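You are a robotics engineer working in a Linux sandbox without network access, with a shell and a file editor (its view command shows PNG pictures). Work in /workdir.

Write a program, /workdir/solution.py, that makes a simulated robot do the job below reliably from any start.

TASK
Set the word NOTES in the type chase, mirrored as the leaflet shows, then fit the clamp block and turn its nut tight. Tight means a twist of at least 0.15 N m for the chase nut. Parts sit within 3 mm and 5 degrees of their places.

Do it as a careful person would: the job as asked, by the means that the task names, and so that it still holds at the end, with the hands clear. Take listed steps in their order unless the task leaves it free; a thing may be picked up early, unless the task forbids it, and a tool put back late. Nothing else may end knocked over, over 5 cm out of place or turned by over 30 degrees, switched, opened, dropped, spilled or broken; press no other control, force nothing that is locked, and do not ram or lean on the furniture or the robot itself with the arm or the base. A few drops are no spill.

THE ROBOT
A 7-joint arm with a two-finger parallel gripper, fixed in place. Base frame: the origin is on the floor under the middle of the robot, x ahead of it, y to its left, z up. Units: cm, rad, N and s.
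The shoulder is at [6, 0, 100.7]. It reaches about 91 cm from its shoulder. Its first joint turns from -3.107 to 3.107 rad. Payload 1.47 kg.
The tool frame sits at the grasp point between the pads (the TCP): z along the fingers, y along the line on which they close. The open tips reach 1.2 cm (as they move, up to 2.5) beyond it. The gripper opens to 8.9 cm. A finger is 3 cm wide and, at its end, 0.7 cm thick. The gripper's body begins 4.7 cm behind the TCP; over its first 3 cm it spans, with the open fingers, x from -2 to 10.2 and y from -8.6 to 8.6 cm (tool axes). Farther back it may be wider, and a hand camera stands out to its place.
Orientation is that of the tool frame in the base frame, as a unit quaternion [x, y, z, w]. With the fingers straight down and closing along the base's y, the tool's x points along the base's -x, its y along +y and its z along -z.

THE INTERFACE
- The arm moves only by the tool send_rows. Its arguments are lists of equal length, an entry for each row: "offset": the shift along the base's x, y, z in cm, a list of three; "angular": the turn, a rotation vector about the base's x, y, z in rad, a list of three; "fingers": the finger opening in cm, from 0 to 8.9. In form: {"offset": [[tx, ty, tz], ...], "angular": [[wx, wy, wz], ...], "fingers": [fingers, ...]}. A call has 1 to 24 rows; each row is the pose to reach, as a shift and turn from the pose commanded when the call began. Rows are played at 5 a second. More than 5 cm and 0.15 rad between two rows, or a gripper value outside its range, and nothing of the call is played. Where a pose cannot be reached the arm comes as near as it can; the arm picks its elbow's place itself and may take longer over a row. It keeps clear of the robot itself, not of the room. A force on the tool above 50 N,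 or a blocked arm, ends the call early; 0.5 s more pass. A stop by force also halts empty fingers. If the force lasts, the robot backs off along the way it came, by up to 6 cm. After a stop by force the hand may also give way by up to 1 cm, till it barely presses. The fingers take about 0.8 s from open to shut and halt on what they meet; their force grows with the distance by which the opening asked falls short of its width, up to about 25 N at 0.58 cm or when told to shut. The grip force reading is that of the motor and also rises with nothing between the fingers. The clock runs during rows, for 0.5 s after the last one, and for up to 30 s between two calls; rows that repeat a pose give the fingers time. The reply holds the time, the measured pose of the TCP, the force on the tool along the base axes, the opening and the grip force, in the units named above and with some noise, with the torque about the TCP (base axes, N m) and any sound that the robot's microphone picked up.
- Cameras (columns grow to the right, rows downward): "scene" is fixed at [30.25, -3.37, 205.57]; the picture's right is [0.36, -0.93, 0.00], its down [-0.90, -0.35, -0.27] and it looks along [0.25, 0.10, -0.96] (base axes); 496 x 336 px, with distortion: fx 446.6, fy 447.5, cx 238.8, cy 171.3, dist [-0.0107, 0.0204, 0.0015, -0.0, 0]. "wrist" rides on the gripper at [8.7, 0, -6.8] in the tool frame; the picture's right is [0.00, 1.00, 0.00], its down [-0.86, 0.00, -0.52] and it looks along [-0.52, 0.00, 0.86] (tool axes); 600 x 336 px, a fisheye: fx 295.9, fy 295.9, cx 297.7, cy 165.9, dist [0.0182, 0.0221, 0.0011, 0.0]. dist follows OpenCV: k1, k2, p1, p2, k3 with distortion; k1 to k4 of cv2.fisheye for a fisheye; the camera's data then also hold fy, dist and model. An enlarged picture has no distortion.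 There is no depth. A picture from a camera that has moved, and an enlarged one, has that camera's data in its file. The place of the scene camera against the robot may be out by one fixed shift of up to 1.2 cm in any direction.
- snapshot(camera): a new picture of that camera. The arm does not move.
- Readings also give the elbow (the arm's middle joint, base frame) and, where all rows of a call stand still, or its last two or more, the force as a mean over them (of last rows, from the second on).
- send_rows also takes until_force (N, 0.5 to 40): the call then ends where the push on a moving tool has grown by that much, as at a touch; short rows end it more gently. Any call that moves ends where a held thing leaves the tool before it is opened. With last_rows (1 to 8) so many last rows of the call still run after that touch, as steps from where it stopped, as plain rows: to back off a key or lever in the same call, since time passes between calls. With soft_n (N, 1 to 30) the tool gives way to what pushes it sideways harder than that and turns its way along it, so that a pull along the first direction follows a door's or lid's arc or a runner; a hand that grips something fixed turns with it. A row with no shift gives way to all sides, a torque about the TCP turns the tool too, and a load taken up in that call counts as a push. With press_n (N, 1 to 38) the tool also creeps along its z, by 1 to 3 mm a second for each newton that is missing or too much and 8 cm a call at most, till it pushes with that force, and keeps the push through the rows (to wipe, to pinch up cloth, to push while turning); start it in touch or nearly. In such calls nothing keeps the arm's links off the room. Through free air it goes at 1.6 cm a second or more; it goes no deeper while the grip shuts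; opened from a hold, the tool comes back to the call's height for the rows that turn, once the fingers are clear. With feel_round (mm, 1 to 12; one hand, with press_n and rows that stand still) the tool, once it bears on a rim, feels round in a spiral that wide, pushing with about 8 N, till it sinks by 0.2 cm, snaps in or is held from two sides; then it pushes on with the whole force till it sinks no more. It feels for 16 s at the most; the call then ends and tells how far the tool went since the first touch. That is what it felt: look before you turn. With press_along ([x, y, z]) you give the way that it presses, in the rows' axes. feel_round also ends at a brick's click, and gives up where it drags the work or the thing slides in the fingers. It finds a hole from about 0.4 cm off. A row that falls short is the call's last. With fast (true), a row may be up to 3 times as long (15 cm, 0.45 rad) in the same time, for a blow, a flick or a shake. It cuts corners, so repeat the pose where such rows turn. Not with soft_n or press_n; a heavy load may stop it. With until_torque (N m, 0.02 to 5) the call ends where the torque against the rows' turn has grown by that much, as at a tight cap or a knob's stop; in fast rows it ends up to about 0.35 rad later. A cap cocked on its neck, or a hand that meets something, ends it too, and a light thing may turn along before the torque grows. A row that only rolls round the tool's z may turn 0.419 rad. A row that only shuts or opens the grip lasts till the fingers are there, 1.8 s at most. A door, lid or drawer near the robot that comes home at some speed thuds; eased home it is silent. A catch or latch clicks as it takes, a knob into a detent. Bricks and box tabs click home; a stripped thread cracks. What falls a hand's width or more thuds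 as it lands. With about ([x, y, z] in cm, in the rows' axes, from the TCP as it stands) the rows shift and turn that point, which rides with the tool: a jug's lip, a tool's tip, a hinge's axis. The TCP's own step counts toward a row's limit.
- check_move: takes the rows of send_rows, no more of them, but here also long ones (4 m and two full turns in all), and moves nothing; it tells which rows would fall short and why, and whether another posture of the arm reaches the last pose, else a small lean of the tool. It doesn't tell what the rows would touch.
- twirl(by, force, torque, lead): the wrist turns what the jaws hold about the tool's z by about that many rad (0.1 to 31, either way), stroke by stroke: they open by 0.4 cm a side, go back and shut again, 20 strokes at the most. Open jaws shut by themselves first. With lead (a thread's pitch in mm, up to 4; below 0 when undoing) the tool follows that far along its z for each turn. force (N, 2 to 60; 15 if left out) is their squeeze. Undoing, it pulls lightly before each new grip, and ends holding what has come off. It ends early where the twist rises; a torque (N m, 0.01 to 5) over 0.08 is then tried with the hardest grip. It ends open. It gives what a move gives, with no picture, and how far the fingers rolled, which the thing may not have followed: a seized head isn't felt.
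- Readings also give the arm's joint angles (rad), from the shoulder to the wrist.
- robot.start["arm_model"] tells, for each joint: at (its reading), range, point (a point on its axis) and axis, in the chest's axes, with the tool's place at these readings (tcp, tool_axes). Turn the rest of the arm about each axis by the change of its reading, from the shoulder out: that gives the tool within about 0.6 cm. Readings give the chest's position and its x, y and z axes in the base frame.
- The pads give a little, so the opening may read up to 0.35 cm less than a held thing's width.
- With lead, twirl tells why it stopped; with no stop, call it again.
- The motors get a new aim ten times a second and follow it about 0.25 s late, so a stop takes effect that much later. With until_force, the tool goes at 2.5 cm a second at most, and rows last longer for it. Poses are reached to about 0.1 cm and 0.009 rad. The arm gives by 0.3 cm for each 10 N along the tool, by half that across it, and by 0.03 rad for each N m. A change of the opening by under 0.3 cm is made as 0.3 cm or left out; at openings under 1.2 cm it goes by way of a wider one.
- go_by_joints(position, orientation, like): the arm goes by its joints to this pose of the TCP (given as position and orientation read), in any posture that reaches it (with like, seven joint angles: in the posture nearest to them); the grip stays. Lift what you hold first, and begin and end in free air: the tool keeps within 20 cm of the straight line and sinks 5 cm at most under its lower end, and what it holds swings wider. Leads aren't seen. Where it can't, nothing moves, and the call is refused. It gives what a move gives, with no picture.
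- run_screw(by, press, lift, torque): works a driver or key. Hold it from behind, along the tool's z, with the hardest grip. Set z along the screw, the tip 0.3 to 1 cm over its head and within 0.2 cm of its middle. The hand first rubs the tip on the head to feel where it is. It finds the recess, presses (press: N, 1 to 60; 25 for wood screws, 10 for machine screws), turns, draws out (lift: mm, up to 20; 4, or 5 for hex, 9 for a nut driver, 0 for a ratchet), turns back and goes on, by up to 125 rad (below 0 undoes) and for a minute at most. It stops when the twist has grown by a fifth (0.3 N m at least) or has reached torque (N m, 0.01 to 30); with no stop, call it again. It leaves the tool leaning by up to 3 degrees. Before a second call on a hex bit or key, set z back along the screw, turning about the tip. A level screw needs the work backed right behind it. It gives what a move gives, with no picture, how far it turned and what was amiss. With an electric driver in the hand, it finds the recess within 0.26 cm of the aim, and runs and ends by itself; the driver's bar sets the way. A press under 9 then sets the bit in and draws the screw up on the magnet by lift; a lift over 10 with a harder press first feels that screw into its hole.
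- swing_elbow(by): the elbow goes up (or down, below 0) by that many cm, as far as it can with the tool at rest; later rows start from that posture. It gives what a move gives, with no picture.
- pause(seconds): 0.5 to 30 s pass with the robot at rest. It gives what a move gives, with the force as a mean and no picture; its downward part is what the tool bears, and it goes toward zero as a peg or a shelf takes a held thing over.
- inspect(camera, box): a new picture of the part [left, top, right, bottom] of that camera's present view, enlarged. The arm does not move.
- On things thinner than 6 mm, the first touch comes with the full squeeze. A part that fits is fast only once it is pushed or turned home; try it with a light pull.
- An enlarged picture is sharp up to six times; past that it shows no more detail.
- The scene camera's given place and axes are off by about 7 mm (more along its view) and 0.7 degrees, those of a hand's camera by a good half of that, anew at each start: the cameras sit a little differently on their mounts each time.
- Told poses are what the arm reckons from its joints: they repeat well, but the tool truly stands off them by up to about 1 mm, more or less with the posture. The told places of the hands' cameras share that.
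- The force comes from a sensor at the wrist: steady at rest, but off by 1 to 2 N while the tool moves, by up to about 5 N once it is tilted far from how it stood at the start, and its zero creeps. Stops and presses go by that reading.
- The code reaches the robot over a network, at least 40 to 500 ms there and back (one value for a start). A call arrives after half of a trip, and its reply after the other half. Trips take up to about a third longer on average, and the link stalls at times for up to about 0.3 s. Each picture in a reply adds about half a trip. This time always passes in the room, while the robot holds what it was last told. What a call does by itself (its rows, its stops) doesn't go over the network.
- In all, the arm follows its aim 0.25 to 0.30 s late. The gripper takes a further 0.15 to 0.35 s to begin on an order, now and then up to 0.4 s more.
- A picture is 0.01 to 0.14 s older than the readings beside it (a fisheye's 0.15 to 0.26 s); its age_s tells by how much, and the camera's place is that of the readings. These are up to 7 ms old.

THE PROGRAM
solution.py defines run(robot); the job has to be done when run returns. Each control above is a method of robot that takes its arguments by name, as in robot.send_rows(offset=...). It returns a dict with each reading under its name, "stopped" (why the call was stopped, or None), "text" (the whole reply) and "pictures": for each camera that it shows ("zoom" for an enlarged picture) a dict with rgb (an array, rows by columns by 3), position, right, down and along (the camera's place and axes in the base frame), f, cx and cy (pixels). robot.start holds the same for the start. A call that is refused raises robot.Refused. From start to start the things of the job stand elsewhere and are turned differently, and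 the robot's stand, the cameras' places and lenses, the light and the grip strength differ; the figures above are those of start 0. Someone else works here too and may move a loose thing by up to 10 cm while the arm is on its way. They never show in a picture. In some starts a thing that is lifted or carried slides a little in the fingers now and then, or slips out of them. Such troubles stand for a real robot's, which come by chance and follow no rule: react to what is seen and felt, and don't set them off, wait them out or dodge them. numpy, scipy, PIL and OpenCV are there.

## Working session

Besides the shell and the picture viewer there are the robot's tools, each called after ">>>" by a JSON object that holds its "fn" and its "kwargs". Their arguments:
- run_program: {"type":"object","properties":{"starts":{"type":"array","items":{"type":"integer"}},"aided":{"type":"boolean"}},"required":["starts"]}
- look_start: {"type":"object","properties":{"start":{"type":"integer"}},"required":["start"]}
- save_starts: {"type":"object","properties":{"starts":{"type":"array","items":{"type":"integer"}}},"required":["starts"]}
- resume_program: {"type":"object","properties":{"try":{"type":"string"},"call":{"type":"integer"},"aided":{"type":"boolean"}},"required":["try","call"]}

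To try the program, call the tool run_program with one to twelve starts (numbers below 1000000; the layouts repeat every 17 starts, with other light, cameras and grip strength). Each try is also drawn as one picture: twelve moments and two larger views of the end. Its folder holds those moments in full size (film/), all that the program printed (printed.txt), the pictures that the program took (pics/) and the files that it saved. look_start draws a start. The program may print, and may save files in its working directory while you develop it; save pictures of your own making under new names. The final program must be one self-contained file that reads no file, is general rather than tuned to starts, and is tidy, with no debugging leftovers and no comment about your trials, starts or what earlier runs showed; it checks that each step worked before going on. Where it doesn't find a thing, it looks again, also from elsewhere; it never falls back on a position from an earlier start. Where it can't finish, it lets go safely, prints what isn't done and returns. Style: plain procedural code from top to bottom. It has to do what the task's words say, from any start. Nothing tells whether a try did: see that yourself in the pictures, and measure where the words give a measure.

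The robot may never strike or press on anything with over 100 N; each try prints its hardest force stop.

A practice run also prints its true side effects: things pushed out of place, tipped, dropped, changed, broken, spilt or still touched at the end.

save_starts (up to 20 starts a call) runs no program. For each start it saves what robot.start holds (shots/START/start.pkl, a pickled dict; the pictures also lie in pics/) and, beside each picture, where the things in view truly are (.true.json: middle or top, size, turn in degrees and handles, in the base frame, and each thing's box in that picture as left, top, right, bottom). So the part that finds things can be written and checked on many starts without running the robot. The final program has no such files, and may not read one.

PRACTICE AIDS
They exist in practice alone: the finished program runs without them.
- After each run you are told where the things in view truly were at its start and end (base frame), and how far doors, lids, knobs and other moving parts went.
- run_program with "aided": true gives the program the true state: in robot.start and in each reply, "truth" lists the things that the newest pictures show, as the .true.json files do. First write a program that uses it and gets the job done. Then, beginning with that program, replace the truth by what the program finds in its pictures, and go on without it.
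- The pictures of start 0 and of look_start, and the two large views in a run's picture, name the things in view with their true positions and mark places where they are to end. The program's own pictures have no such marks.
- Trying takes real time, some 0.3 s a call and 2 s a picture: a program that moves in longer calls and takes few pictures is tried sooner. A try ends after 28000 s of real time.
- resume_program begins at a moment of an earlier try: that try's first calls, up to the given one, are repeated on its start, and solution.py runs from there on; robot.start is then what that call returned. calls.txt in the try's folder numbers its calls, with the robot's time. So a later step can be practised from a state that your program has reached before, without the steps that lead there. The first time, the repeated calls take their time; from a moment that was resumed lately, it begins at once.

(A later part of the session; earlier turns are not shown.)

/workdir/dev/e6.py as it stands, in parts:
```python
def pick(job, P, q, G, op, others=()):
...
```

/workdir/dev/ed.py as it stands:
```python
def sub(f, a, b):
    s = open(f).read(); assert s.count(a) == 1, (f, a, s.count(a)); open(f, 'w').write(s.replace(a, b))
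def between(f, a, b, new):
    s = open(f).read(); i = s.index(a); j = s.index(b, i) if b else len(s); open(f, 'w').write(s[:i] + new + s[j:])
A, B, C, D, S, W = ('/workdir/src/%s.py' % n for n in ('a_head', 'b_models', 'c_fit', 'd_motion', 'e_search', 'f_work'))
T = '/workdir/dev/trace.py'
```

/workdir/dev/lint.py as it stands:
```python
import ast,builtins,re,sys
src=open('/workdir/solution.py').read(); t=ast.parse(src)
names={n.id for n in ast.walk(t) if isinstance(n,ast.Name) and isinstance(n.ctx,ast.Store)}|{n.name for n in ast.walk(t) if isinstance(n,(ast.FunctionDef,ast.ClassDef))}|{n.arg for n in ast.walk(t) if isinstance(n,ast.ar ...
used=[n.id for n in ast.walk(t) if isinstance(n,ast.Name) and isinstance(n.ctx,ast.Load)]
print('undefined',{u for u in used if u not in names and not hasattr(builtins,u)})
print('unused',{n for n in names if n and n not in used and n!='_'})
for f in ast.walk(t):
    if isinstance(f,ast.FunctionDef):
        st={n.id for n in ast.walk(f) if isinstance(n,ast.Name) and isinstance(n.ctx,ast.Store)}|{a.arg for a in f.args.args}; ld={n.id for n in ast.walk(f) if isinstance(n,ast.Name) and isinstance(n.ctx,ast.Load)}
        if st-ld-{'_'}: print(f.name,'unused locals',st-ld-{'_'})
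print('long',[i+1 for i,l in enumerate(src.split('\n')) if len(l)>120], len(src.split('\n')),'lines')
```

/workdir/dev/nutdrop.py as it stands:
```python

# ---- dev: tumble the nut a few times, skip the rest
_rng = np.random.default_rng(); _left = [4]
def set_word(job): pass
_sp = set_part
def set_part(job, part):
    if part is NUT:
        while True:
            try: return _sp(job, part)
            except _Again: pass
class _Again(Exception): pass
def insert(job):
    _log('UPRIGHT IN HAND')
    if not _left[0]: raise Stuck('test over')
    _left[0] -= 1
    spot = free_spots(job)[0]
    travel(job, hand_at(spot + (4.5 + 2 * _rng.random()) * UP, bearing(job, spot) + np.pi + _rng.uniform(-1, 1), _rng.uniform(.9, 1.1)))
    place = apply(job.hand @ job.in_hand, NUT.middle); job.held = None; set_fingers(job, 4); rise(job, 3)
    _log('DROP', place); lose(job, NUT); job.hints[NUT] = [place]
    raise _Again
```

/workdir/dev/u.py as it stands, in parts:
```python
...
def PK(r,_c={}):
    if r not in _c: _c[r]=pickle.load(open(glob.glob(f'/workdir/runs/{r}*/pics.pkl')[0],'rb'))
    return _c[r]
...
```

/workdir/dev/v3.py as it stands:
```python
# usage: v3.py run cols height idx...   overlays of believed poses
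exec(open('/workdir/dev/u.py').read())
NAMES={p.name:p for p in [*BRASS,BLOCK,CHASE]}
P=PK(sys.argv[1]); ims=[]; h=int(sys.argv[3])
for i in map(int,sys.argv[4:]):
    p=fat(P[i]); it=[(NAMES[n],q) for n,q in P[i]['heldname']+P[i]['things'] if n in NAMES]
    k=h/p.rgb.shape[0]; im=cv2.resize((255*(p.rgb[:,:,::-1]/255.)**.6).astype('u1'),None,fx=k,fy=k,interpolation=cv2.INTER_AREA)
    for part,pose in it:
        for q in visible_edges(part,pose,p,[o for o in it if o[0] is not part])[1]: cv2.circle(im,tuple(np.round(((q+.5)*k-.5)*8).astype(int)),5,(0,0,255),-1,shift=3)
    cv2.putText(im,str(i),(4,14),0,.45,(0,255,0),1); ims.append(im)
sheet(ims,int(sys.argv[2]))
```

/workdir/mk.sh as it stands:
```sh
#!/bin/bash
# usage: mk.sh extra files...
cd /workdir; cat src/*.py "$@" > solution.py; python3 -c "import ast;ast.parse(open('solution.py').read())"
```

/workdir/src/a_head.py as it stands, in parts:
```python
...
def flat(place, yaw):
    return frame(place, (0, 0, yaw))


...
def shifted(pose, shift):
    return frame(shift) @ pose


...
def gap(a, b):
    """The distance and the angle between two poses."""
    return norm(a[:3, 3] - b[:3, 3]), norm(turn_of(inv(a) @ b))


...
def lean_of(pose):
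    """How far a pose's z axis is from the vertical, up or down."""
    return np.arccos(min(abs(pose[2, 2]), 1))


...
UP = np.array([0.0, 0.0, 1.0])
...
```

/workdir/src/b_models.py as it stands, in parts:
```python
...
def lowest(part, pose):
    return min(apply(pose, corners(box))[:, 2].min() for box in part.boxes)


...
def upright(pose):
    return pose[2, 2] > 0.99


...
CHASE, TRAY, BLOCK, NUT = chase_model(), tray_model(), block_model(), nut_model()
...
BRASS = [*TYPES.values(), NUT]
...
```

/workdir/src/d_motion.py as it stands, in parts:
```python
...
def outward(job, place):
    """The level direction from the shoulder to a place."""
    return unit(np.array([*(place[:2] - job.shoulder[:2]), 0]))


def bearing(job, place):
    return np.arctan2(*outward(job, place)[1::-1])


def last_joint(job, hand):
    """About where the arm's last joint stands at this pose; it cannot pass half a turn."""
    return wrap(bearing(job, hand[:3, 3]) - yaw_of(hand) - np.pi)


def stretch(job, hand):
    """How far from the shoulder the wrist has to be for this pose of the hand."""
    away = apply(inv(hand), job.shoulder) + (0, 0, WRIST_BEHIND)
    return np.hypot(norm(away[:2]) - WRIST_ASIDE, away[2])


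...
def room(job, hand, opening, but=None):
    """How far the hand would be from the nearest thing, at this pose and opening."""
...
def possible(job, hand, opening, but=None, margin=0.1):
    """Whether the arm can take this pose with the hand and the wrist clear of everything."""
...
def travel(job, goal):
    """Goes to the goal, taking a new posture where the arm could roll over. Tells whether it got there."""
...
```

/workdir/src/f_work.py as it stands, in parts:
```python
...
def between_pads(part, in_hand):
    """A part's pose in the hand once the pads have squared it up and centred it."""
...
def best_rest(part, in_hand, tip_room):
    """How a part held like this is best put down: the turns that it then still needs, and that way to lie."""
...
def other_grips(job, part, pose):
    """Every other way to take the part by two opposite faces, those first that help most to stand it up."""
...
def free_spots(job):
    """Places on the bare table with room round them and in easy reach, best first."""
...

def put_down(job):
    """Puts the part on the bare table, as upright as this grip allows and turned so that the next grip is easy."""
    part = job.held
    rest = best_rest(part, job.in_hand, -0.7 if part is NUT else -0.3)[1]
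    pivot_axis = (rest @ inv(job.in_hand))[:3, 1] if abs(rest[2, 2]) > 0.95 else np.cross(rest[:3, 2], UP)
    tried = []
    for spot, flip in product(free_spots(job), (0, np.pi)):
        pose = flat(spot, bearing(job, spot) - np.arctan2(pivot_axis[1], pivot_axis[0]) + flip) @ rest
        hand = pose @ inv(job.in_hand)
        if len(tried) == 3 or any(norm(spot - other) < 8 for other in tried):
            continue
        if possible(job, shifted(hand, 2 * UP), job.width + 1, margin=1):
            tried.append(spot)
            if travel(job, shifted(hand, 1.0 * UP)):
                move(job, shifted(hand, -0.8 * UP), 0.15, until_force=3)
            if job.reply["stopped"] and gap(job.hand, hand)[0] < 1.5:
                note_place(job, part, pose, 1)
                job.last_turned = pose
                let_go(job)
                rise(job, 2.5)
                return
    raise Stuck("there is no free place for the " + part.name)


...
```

```bash
cd /workdir && awk '$1>540 && $1<760' runs/033_start13/trace.txt | tr -s ' ' | cut -c1-190 | grep -v "ELBOW\|CANNOT"; P=$(awk '$1>600 && $1<720' runs/033_start13/trace.txt | grep -o "best_fit p[0-9]* nut\|hand p[0-9]*\|SLID p[0-9]*" | grep -o "[0-9]\+" | head -8 | tr '\n' ' '); python3 dev/v3.py 033_start13 4 280 $P
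```

```text
 545.3 pick nut True 2.28
 545.3 hand p55 [0.95 0.99 0.99 0.99 0.99 0.99 0.99] [0. 0.02 0.02] [-1.3 -0. 0.2] 2.28
 557.2 PUT DOWN [ 60.47 -24.99 79.39] lean 0.01 [-0.466, 0.634, 0.04, 1.669, -0.021, 0.836, 1.6]
 567.8 best_fit p56 nut 0.98 [ 60.38 -25.39 75.04] [-50. 79.6 50. ]
 585.2 pick nut True 2.32
 585.2 SLID p57 [0.35 1. 1. 1. 1. 1. 1. ] [ 0.16 0. -0.17] [0.1 0.4 0.4] 2.32
 597.1 PUT DOWN [ 60.35 -25.16 79.41] lean 0.01 [-0.113, 0.672, -0.387, 1.663, 0.319, 0.864, 1.358]
 606.4 best_fit p58 nut 0.98 [ 60.29 -25.52 75.04] [-51.4 79. 51.4]
 615.1 pick nut True 2.28
 615.1 hand p59 [0.93 0.98 0.98 0.98 0.98 0.98 0.98] [-0. 0.05 0.04] [ 1.2 -0. -0.3] 2.28
 626.7 PUT DOWN [ 60.77 -24.16 79.35] lean 0.01 [-0.552, 0.649, 0.166, 1.653, -0.138, 0.86, -1.456]
 630.9 best_fit p60 nut 0.98 [ 60.09 -25.69 75.04] [-87.5 -55.4 -87.5]
 640.0 pick nut True 2.28
 640.0 hand p61 [0.92 0.99 0.99 0.99 0.99 0.99 0.99] [-0.12 0.01 -0.09] [-0. -0.1 -0. ] 2.28
 651.6 PUT DOWN [ 60.7 -24.29 79.35] lean 0.01 [-0.557, 0.646, 0.168, 1.66, -0.14, 0.852, -1.473]
 655.8 best_fit p62 nut 0.98 [ 60.22 -25.6 75.05] [-86.8 -56. -86.8]
 673.7 pick nut True 2.32
 673.7 hand p63 [0.39 0.99 0.99 0.99 0.99 0.99 0.99] [ 0.13 0. -0.14] [ 0. 0.6 -0.3] 2.32
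 685.6 PUT DOWN [ 60.77 -24.28 79.35] lean 0.01 [-0.098, 0.684, -0.393, 1.646, 0.33, 0.887, 1.372]
 694.9 best_fit p64 nut 0.98 [ 60.29 -25.52 75.04] [-50.9 79.2 50.9]
 712.5 pick nut True 2.32
 712.5 SLID p65 [0.36 0.98 0.98 0.98 0.98 0.98 0.98] [ 0.12 0. -0.17] [ 0.1 0.5 -0.3] 2.32
 724.3 PUT DOWN [ 60.91 -23.92 79.39] lean 0.01 [-0.087, 0.681, -0.398, 1.651, 0.337, 0.883, 1.375]
 733.6 best_fit p66 nut 0.97 [ 60.31 -25.45 75.07] [-50.9 79.2 50.9]
 751.4 pick nut True 2.32
 751.4 SLID p67 [0.3 0.99 0.99 0.99 0.99 0.98 0.99] [ 0.15 0.01 -0.15] [ 0.3 0.4 -0. ] 2.32
```

View /tmp/a.png

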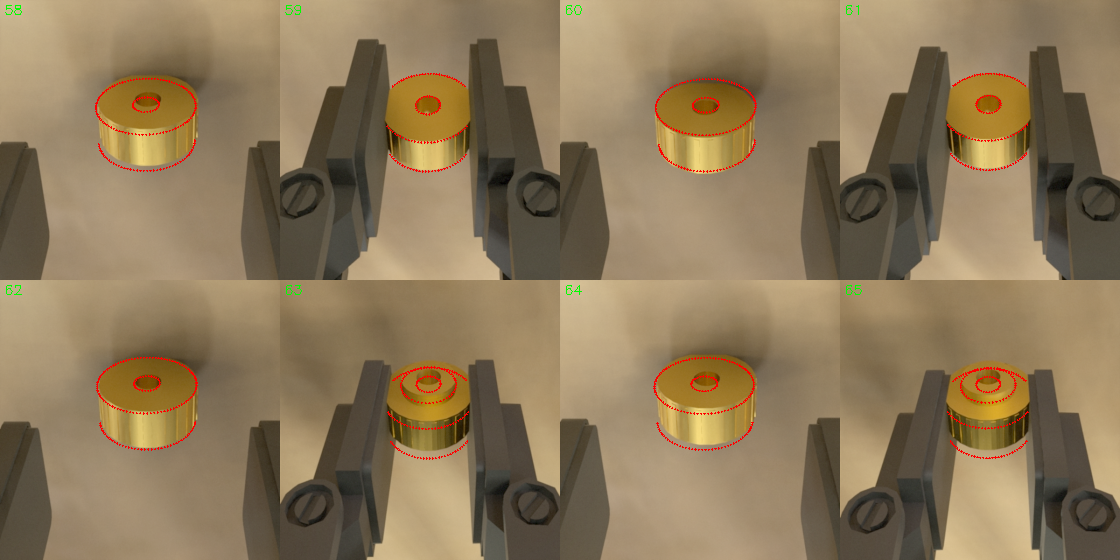

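```bash
cd /workdir && cat > /tmp/t8.py <<'EOF'
exec(open('/workdir/dev/u.py').read())
NAMES={p.name:p for p in [*BRASS,BLOCK,CHASE,TRAY]}
d=PK('033_start13')[62]; job=SimpleNamespace(places={NAMES[n]:q for n,q in d['things']},seated={},table=d['table'],shoulder=np.array([6,0,100.7]),out_of_reach=[]); job.leaflet,job.leaflet_half=d['leaflet']
q=job.places[NUT]; print(q, lowest(NUT,q)-job.table)
G=other_grips(job,NUT,q)
for h,w in G[:12]:
    ih=between_pads(NUT,inv(h)@q)
    print('lean %.2f roll %.2f turns %s'%(lean_of(h),h[2,1],best_rest(NUT,ih,-.7)[0]),'stretch %.1f j7 %.2f out %.2f room %.2f'%(stretch(job,h),last_joint(job,h),h[:3,2]@outward(job,h[:3,3]),room(job,h,w+1.1)), possible(job,h,w+1.1,margin=.15))
EOF
python3 /tmp/t8.py
```

```text
[[ -0.      0.911   0.412  60.195]
 [ -0.     -0.412   0.911 -25.572]
 [  1.      0.      0.     75.148]
 [  0.      0.      0.      1.   ]] 0.0
lean 1.12 roll 0.00 turns 0 stretch 58.6 j7 1.60 out -0.03 room -3.41 False
lean 1.12 roll 0.00 turns 0 stretch 58.5 j7 1.60 out -0.03 room -3.27 False
lean 1.12 roll 0.00 turns 0 stretch 58.6 j7 1.60 out -0.03 room -3.43 False
lean 1.12 roll 0.00 turns 0 stretch 58.5 j7 1.60 out -0.03 room -3.29 False
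lean 0.95 roll 0.00 turns 0 stretch 57.0 j7 1.60 out -0.02 room -1.02 False
lean 1.13 roll -0.20 turns 0 stretch 56.2 j7 1.60 out 0.06 room -1.37 False
lean 1.13 roll 0.20 turns 0 stretch 61.0 j7 1.60 out -0.11 room -5.09 False
lean 1.12 roll 0.00 turns 0 stretch 58.6 j7 1.61 out -0.03 room -3.46 False
lean 1.12 roll 0.00 turns 0 stretch 58.5 j7 1.60 out -0.03 room -3.32 False
lean 1.13 roll -0.20 turns 0 stretch 56.2 j7 1.60 out 0.05 room -1.39 False
lean 1.13 roll 0.20 turns 0 stretch 61.0 j7 1.60 out -0.11 room -5.13 False
lean 0.00 roll 0.00 turns 1 stretch 52.3 j7 -1.58 out 0.00 room 0.45 True
```

```bash
cd /workdir && cat > /tmp/e.py <<'EOF'
exec(open('/workdir/dev/ed.py').read())
between(W, "def put_down(job):", "            if travel(job, shifted(hand, 1.0 * UP)):", '''def places_to_put(job, part):
    """Poses on the bare table, as upright as this grip allows; first those that leave room for the next grip."""
    rest = best_rest(part, job.in_hand, -0.7 if part is NUT else -0.3)[1]
    axis = (rest @ inv(job.in_hand))[:3, 1] if abs(rest[2, 2]) > 0.95 else np.cross(rest[:3, 2], UP)
    poses = [flat(spot, bearing(job, spot) - np.arctan2(axis[1], axis[0]) + flip) @ rest
             for spot, flip in product(free_spots(job), (0, np.pi))]
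    if poses and not upright(rest):
        grips = [(inv(poses[0]) @ hand, width + 1.1) for hand, width in other_grips(job, part, poses[0])[:6]]
        poses[:200] = sorted(poses[:200], key=lambda pose: (
            not any(possible(job, pose @ grip, opening, margin=0.15) for grip, opening in grips)))
    return poses


def put_down(job):
    """Puts the part on the bare table, to take it anew from there."""
    part, tried = job.held, []
    for pose in places_to_put(job, part):
        hand = pose @ inv(job.in_hand)
        if len(tried) == 3 or any(gap(pose, other)[0] < 8 for other in tried):
            continue
        if possible(job, shifted(hand, 2 * UP), job.width + 1, margin=1):
            tried.append(pose)
''')
EOF
python3 /tmp/e.py; sed -n '/^def put_down/,/^# ---/p' src/f_work.py; ./mk.sh && python3 dev/lint.py && ./mk.sh dev/trace.py dev/nutdrop.py
cat > dev/nt.sh <<'EOF'
for d in /workdir/runs/$1; do echo "== $(basename $d)"; grep -h "UPRIGHT\|DROP\|pick \|PUT DOWN\|SLIP\|ANYWAY\|TRAVEL FAILED\|GRIP\|seated\|insert False\|PLAY short" $d/trace.txt | tr -s ' ' | sed 's/^ //' | awk '{t=$1; $1=""; if ($2=="GRIP") {for(i=1;i<=NF;i++) if($i=="lean") g=$(i+1)} else if ($2=="pick") {printf "%s pick(%s%s) ", int(t), g, ($(NF-1)=="True"?"":",MISS"); g=""} else if ($2=="PUT") {for(i=1;i<=NF;i++) if($i=="lean") printf "put(%s) ", $(i+1)} else if ($2=="seated") printf "=%s\n", $4; else printf "%s ", $2}'; echo; done
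EOF
chmod +x dev/nt.sh
```

```text
def put_down(job):
    """Puts the part on the bare table, to take it anew from there."""
    part, tried = job.held, []
    for pose in places_to_put(job, part):
        hand = pose @ inv(job.in_hand)
        if len(tried) == 3 or any(gap(pose, other)[0] < 8 for other in tried):
            continue
        if possible(job, shifted(hand, 2 * UP), job.width + 1, margin=1):
            tried.append(pose)
            if travel(job, shifted(hand, 1.0 * UP)):
                move(job, shifted(hand, -0.8 * UP), 0.15, until_force=3)
            if job.reply["stopped"] and gap(job.hand, hand)[0] < 1.5:
                note_place(job, part, pose, 1)
                job.last_turned = pose
                let_go(job)
                rise(job, 2.5)
                return
    raise Stuck("there is no free place for the " + part.name)


# ---------------------------------------------------------------- putting it into the chase
undefined set()
unused {'tangent', 'run'}
long [] 1652 lines
```

>>> {"fn": "run_program", "kwargs": {"starts": [13,2,8,14]}}

```text
start 13: the program ran to its end; ended at 526 s after 259 calls; force stops 0; side effects: none; picture: runs/034_start13/film.png
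truly, at the start (base frame, cm): letter s type middle [61.2, 20.0, 75.7], turned -101.0 degrees; letter e type middle [57.1, 33.5, 75.7], turned -101.0 degrees; letter t type middle [63.1, 29.8, 75.7], turned -101.0 degrees; letter o type middle [55.2, 23.7, 75.7], turned -101.0 degrees; letter n type middle [54.3, 18.8, 75.7], turned -101.0 degrees; clamp block middle [47.4, 2.4, 75.5], turned 0.0 degrees; chase nut middle [67.8, 2.2, 74.7], turned -165.0 degrees; type chase middle [60.8, -2.0, 75.8], turned -90.0 degrees; letter m type middle [56.2, 28.6, 75.7], turned -101.0 degrees; type tray middle [58.9, 25.5, 74.5], turned -101.0 degrees; letter h type middle [62.2, 24.9, 75.7], turned -101.0 degrees
truly, at the end (base frame, cm): letter s type middle [61.2, 20.0, 75.7], turned -101.0 degrees; letter e type middle [57.1, 33.5, 75.7], turned -101.0 degrees; letter t type middle [63.1, 29.8, 75.7], turned -101.0 degrees; letter o type middle [55.2, 23.7, 75.7], turned -101.0 degrees; letter n type middle [54.3, 18.8, 75.7], turned -101.0 degrees; clamp block middle [47.4, 2.4, 75.5], turned 0.0 degrees; chase nut middle [58.5, -22.9, 74.7], turned 108.0 degrees; type chase middle [60.8, -2.0, 75.8], turned -90.0 degrees; leaflet middle [82.5, -2.8, 87.3], turned -92.0 degrees
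The nut has slipped out of the fingers.
The nut has slipped out of the fingers.
Stopped: test over
Not done: the type S is not in its place; the type E is not in its place; the type T is not in its place; the type O is not in its place; the type N is not in its place; the clamp block is not in its place; the nut is not in its place; the nut is not tight

start 2: the program ran to its end; ended at 732 s after 298 calls; force stops 0; side effects: none; picture: runs/034_start2/film.png
truly, at the start (base frame, cm): letter s type middle [50.2, 19.0, 75.7], turned -60.0 degrees; letter e type middle [38.3, 26.6, 75.7], turned -60.0 degrees; letter t type middle [45.3, 27.7, 75.7], turned -60.0 degrees; letter o type middle [43.3, 17.9, 75.7], turned -60.0 degrees; letter n type middle [45.7, 13.6, 75.7], turned -60.0 degrees; clamp block middle [46.0, -21.1, 75.5], turned -24.0 degrees; chase nut middle [59.8, -9.8, 74.7], turned 74.0 degrees; type chase middle [50.8, -2.0, 75.8], turned -90.0 degrees; leaflet middle [76.8, -0.7, 87.3], turned -89.0 degrees; letter m type middle [40.8, 22.2, 75.7], turned -60.0 degrees; type tray middle [44.9, 21.7, 74.5], turned -60.0 degrees; letter h type middle [47.8, 23.3, 75.7], turned -60.0 degrees
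truly, at the end (base frame, cm): letter s type middle [50.2, 19.0, 75.7], turned -60.0 degrees; letter e type middle [38.3, 26.6, 75.7], turned -60.0 degrees; letter t type middle [45.3, 27.7, 75.7], turned -60.0 degrees; letter o type middle [43.3, 17.9, 75.7], turned -60.0 degrees; letter n type middle [45.7, 13.6, 75.7], turned -60.0 degrees; clamp block middle [46.0, -21.1, 75.5], turned -24.0 degrees; chase nut middle [44.0, -41.1, 74.7], turned -25.0 degrees
The nut has slipped out of the fingers.
The nut has slipped out of the fingers.
The nut is not where it was seen.
Stopped: test over
Not done: the type S is not in its place; the type E is not in its place; the type T is not in its place; the type O is not in its place; the type N is not in its place; the clamp block is not in its place; the nut is not in its place; the nut is not tight

start 8: the program ran to its end; ended at 660 s after 287 calls; force stops 0; side effects: none; picture: runs/034_start8/film.png
truly, at the start (base frame, cm): letter s type middle [76.1, 12.4, 75.7], turned -96.0 degrees; letter e type middle [70.8, 25.5, 75.7], turned -96.0 degrees; letter t type middle [77.1, 22.4, 75.7], turned -96.0 degrees; letter o type middle [69.8, 15.6, 75.7], turned -96.0 degrees; letter n type middle [69.3, 10.6, 75.7], turned -96.0 degrees; clamp block middle [72.2, -30.9, 75.5], turned -46.0 degrees; chase nut middle [54.2, -14.4, 74.7], turned -84.0 degrees; type chase middle [70.8, -7.0, 75.8], turned -90.0 degrees; letter m type middle [70.3, 20.5, 75.7], turned -96.0 degrees
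truly, at the end (base frame, cm): letter s type middle [76.1, 12.4, 75.7], turned -96.0 degrees; letter e type middle [70.8, 25.5, 75.7], turned -96.0 degrees; letter t type middle [77.1, 22.4, 75.7], turned -96.0 degrees; letter o type middle [69.8, 15.6, 75.7], turned -96.0 degrees; letter n type middle [69.3, 10.6, 75.7], turned -96.0 degrees; clamp block middle [72.2, -30.9, 75.5], turned -46.0 degrees; chase nut middle [58.5, -24.2, 74.7], turned -72.0 degrees; type chase middle [70.8, -7.0, 75.8], turned -90.0 degrees; leaflet middle [96.5, -3.7, 87.3], turned -93.0 degrees
The nut has slipped out of the fingers.
The nut has slipped out of the fingers.
The nut has slipped out of the fingers.
The nut has slipped out of the fingers.
The nut has slipped out of the fingers.
Stopped: test over
Not done: the type S is not in its place; the type E is not in its place; the type T is not in its place; the type O is not in its place; the type N is not in its place; the clamp block is not in its place; the nut is not in its place; the nut is not tight

start 14: the program ran to its end; ended at 444 s after 222 calls; force stops 0; side effects: none; picture: runs/034_start14/film.png
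truly, at the start (base frame, cm): letter s type middle [57.1, 29.2, 75.7], turned -112.0 degrees; letter e type middle [55.7, 43.3, 75.7], turned -112.0 degrees; letter t type middle [60.9, 38.4, 75.7], turned -112.0 degrees; letter o type middle [51.9, 34.0, 75.7], turned -112.0 degrees; letter n type middle [50.0, 29.4, 75.7], turned -112.0 degrees; clamp block middle [39.5, 9.4, 75.5], turned -68.0 degrees; chase nut middle [64.9, -3.5, 74.7], turned -137.0 degrees; type chase middle [55.8, 8.0, 75.8], turned -90.0 degrees; leaflet middle [80.2, 1.6, 87.3], turned -88.0 degrees
truly, at the end (base frame, cm): letter s type middle [57.1, 29.2, 75.7], turned -112.0 degrees; letter e type middle [55.7, 43.3, 75.7], turned -112.0 degrees; letter t type middle [60.9, 38.4, 75.7], turned -112.0 degrees; letter o type middle [51.9, 34.0, 75.7], turned -112.0 degrees; letter n type middle [50.0, 29.4, 75.7], turned -112.0 degrees; clamp block middle [39.5, 9.4, 75.5], turned -68.0 degrees; chase nut middle [58.4, -20.0, 74.7], turned 119.0 degrees; leaflet middle [80.2, 1.6, 87.3], turned -88.0 degrees; type chase middle [55.8, 8.0, 75.8], turned -90.0 degrees
Stopped: test over
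Not done: the type S is not in its place; the type E is not in its place; the type T is not in its place; the type O is not in its place; the type N is not in its place; the clamp block is not in its place; the nut is not in its place; the nut is not tight
```

```bash
cd /workdir; dev/nt.sh '034*'
```

```text
== 034_start13
94 pick() UPRIGHT TRAVEL DROP ANYWAY TRAVEL 169 pick(0.95,MISS) 195 pick() SLIP 229 pick() UPRIGHT SLIP 276 pick(1.12) put(0.45) 311 pick(1.12) put(0.46) 341 pick() UPRIGHT TRAVEL DROP 399 pick(1.12) put(0.46) 434 pick(1.12) put(0.47) 464 pick() UPRIGHT TRAVEL DROP 509 pick() UPRIGHT put(0.02) 
== 034_start14
85 pick() UPRIGHT TRAVEL DROP 142 pick(1.12) put(0.46) 177 pick(0.95) put(0.64) 208 pick() UPRIGHT TRAVEL DROP ANYWAY 274 pick() put(0.00) 309 pick(0.95) put(0.64) 340 pick() UPRIGHT TRAVEL DROP 385 pick() UPRIGHT DROP 428 pick() UPRIGHT put(0.01) 
== 034_start2
123 pick() UPRIGHT TRAVEL DROP ANYWAY 199 pick() SLIP ANYWAY 260 pick(0.05) put(0.00) 299 pick(0.95) ANYWAY 370 pick(0.95) put(0.63) 404 pick() UPRIGHT DROP 447 pick(,MISS) 482 pick() UPRIGHT DROP 532 pick() UPRIGHT TRAVEL DROP ANYWAY TRAVEL 612 pick(0.95,MISS) 635 pick() put(0.00) 675 pick(1.12) put(0.47) 712 pick() UPRIGHT put(0.01) 
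== 034_start8
97 pick() UPRIGHT DROP ANYWAY TRAVEL 166 pick(0.95,MISS) 185 pick(0.01) put(0.01) 220 pick(1.12) put(0.46) 255 pick() UPRIGHT SLIP 307 pick(1.12) put(0.45) 344 pick(1.12) put(0.46) SLIP 412 pick() UPRIGHT SLIP ANYWAY SLIP 517 pick(1.12) UPRIGHT SLIP 566 pick(1.12) put(0.45) 606 pick(1.12) put(0.46) 641 pick() UPRIGHT put(0.01) 
```

```bash
cd /workdir && ./mk.sh && python3 dev/lint.py && wc -l solution.py && grep -n "#" solution.py | head -150
```

```text
undefined set()
unused {'run', 'tangent'}
long [] 1652 lines
1651 solution.py
29:TIP = 2.5  # from the TCP to the finger tips at small openings
30:NUT_GRIP = TIP + 0.6  # the TCP over the nut's underside
32:RUN_OUT = 0.03  # how far the hand strays across the chase as it comes down
35:CELL = 0.25  # of the maps of the table
37:            (-0.25, 58), (-0.9, 46)]  # bearing from the middle of the work, and distance from the shoulder
38:CARRY_HEIGHT = 5.6  # over the table; the types in the chase stand 4.7 high
39:HUB_RADIUS, HUB_HEIGHT = 52, 18  # where the arm changes its posture: from the shoulder, and over the table
40:TILTS = (0, 0.25, -0.25, 0.5, -0.5, 0.65, 0.8, 0.95, 1.12)  # of the hand, about the line on which it closes
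41:TIGHT, TWIST_ENOUGH = 0.15, 0.22  # N m
52:# ---------------------------------------------------------------- geometry
134:# ---------------------------------------------------------------- models of the parts
139:    boxes: list  # its solid, each box as x, y and z from and to; the fingers take it by the first
140:    middle: np.ndarray  # of the first box
141:    points: np.ndarray  # on its edges
363:# ---------------------------------------------------------------- laying a model over a picture
557:# ---------------------------------------------------------------- moving
766:# ---------------------------------------------------------------- looking
816:# ---------------------------------------------------------------- finding things
1143:# ---------------------------------------------------------------- taking a part and putting it down
1196:            if part is NUT:  # pads that lie to one side of its middle would squeeze it out
1346:# ---------------------------------------------------------------- putting it into the chase
1434:    job.aim = job.hand  # the rows that follow then make up for what the arm falls short
1539:# ---------------------------------------------------------------- the nut
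1608:# ---------------------------------------------------------------- the job
```

```bash
cd /workdir && sed -n 1,135p solution.py
```

```text
"""Sets NOTES in the type chase, fits the clamp block and tightens its nut.

Units are cm, rad and N. A pose is a 4 x 4 matrix. Every part is found in the pictures of the
hand camera by laying the edges of a small model of it over them.

The chase's frame lies on the table under its middle, x running from the closed end to the stud.
Types and block have their x along the chase's when they sit in it, and their origin underneath.
"""
from dataclasses import dataclass
from itertools import product
from types import SimpleNamespace

import cv2
import numpy as np
from numpy.linalg import inv, norm
from scipy import ndimage
from scipy.spatial.transform import Rotation

WORD = "NOTES"

TYPE_WIDTH = dict(N=1.68, O=1.81, T=1.55, E=1.36, S=1.22, M=2.17, H=1.97)
TYPE_DEPTH, TYPE_HEIGHT, GLYPH_TOP = 1.87, 2.2, 2.3
CHANNEL_END, CHANNEL_FLOOR, CHANNEL_TOP = -7.5, 2.2, 3.4
PLATE_TOP, STUD_X, STUD_TOP = 0.8, 4.91, 2.73
BLOCK_FACE, BLOCK_HEAD, BLOCK_WIDTH, BLOCK_HEIGHT = -3.07, 1.55, 1.88, 2.98
TONGUE_TOP, HOLE_X, BLOCK_PLAY = 0.76, 1.49, 0.15
NUT_RADIUS, NUT_HEIGHT, NUT_PITCH, BOSS_RADIUS, BOSS_HEIGHT = 1.245, 1.5, 0.1, 0.75, 0.41
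TRAY_FLOOR = 0.5
TIP = 2.5  # from the TCP to the finger tips at small openings
NUT_GRIP = TIP + 0.6  # the TCP over the nut's underside
PAD_CELL = 0.1
RUN_OUT = 0.03  # how far the hand strays across the chase as it comes down
WRIST_BEHIND, WRIST_ASIDE, ARM_REACH = 24.67, 7.6, 64.0
LEAFLET_WIDTH, LEAFLET_HEIGHT, LEAFLET_LEAN = 42, 26.5, 0.35
CELL = 0.25  # of the maps of the table
LOOKOUTS = [(0, 50), (0.45, 50), (-0.45, 50), (-0.6, 36), (0, 36), (0.6, 36), (0.9, 46), (0.25, 58),
            (-0.25, 58), (-0.9, 46)]  # bearing from the middle of the work, and distance from the shoulder
CARRY_HEIGHT = 5.6  # over the table; the types in the chase stand 4.7 high
HUB_RADIUS, HUB_HEIGHT = 52, 18  # where the arm changes its posture: from the shoulder, and over the table
TILTS = (0, 0.25, -0.25, 0.5, -0.5, 0.65, 0.8, 0.95, 1.12)  # of the hand, about the line on which it closes
TIGHT, TWIST_ENOUGH = 0.15, 0.22  # N m


class Stuck(Exception):
    """The job cannot go on."""


class Slipped(Exception):
    """The part has left the fingers."""


# ---------------------------------------------------------------- geometry

def frame(place=(0, 0, 0), turn=(0, 0, 0)):
    pose = np.eye(4)
    pose[:3, :3] = Rotation.from_rotvec(turn).as_matrix()
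    pose[:3, 3] = place
    return pose


def flat(place, yaw):
    return frame(place, (0, 0, yaw))


def apply(pose, points):
    return np.asarray(points, float) @ pose[:3, :3].T + pose[:3, 3]


def turn_of(pose):
    return Rotation.from_matrix(pose[:3, :3]).as_rotvec()


def first(entry):
    return entry[0]


def wrap(angle):
    return (angle + np.pi) % (2 * np.pi) - np.pi


def yaw_of(pose):
    """The heading of a part or of the hand, read from its y axis."""
    return np.arctan2(-pose[0, 1], pose[1, 1])


def hand_at(place, yaw, tilt=0.0):
    """The hand pointing down; a tilt above zero makes its camera look down more steeply."""
    return flat(place, yaw) @ frame(turn=(0, np.pi + tilt, 0))


def shifted(pose, shift):
    return frame(shift) @ pose


def leaned(pose, pivot, turn):
    return frame(pivot, turn) @ frame(-np.asarray(pivot)) @ pose


def gap(a, b):
    """The distance and the angle between two poses."""
    return norm(a[:3, 3] - b[:3, 3]), norm(turn_of(inv(a) @ b))


def mean_pose(poses, weights=None):
    turns = [turn_of(pose @ inv(poses[0])) for pose in poses]
    mean = frame(turn=np.average(turns, 0, weights)) @ poses[0]
    mean[:3, 3] = np.average([pose[:3, 3] for pose in poses], 0, weights)
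    return mean


def unit(vector):
    return vector / (norm(vector) + 1e-12)


def lean_of(pose):
    """How far a pose's z axis is from the vertical, up or down."""
    return np.arccos(min(abs(pose[2, 2]), 1))


def lattice(box, spacing):
    lines = [np.linspace(low, high, int((high - low) / spacing) + 2) for low, high in zip(box[0::2], box[1::2])]
    return np.stack(np.meshgrid(*lines), -1).reshape(-1, 3)


def corners(box):
    return np.array([(x, y, z) for x in box[0:2] for y in box[2:4] for z in box[4:6]], float)


UP = np.array([0.0, 0.0, 1.0])
MOUNT = frame((8.655, 0, -6.648), (0, -0.5434, 0)) @ flat((0, 0, 0), np.pi / 2)
NUDGES = [frame(step[:3], step[3:]) for step in 1e-3 * np.eye(6)]


# ---------------------------------------------------------------- models of the parts
```

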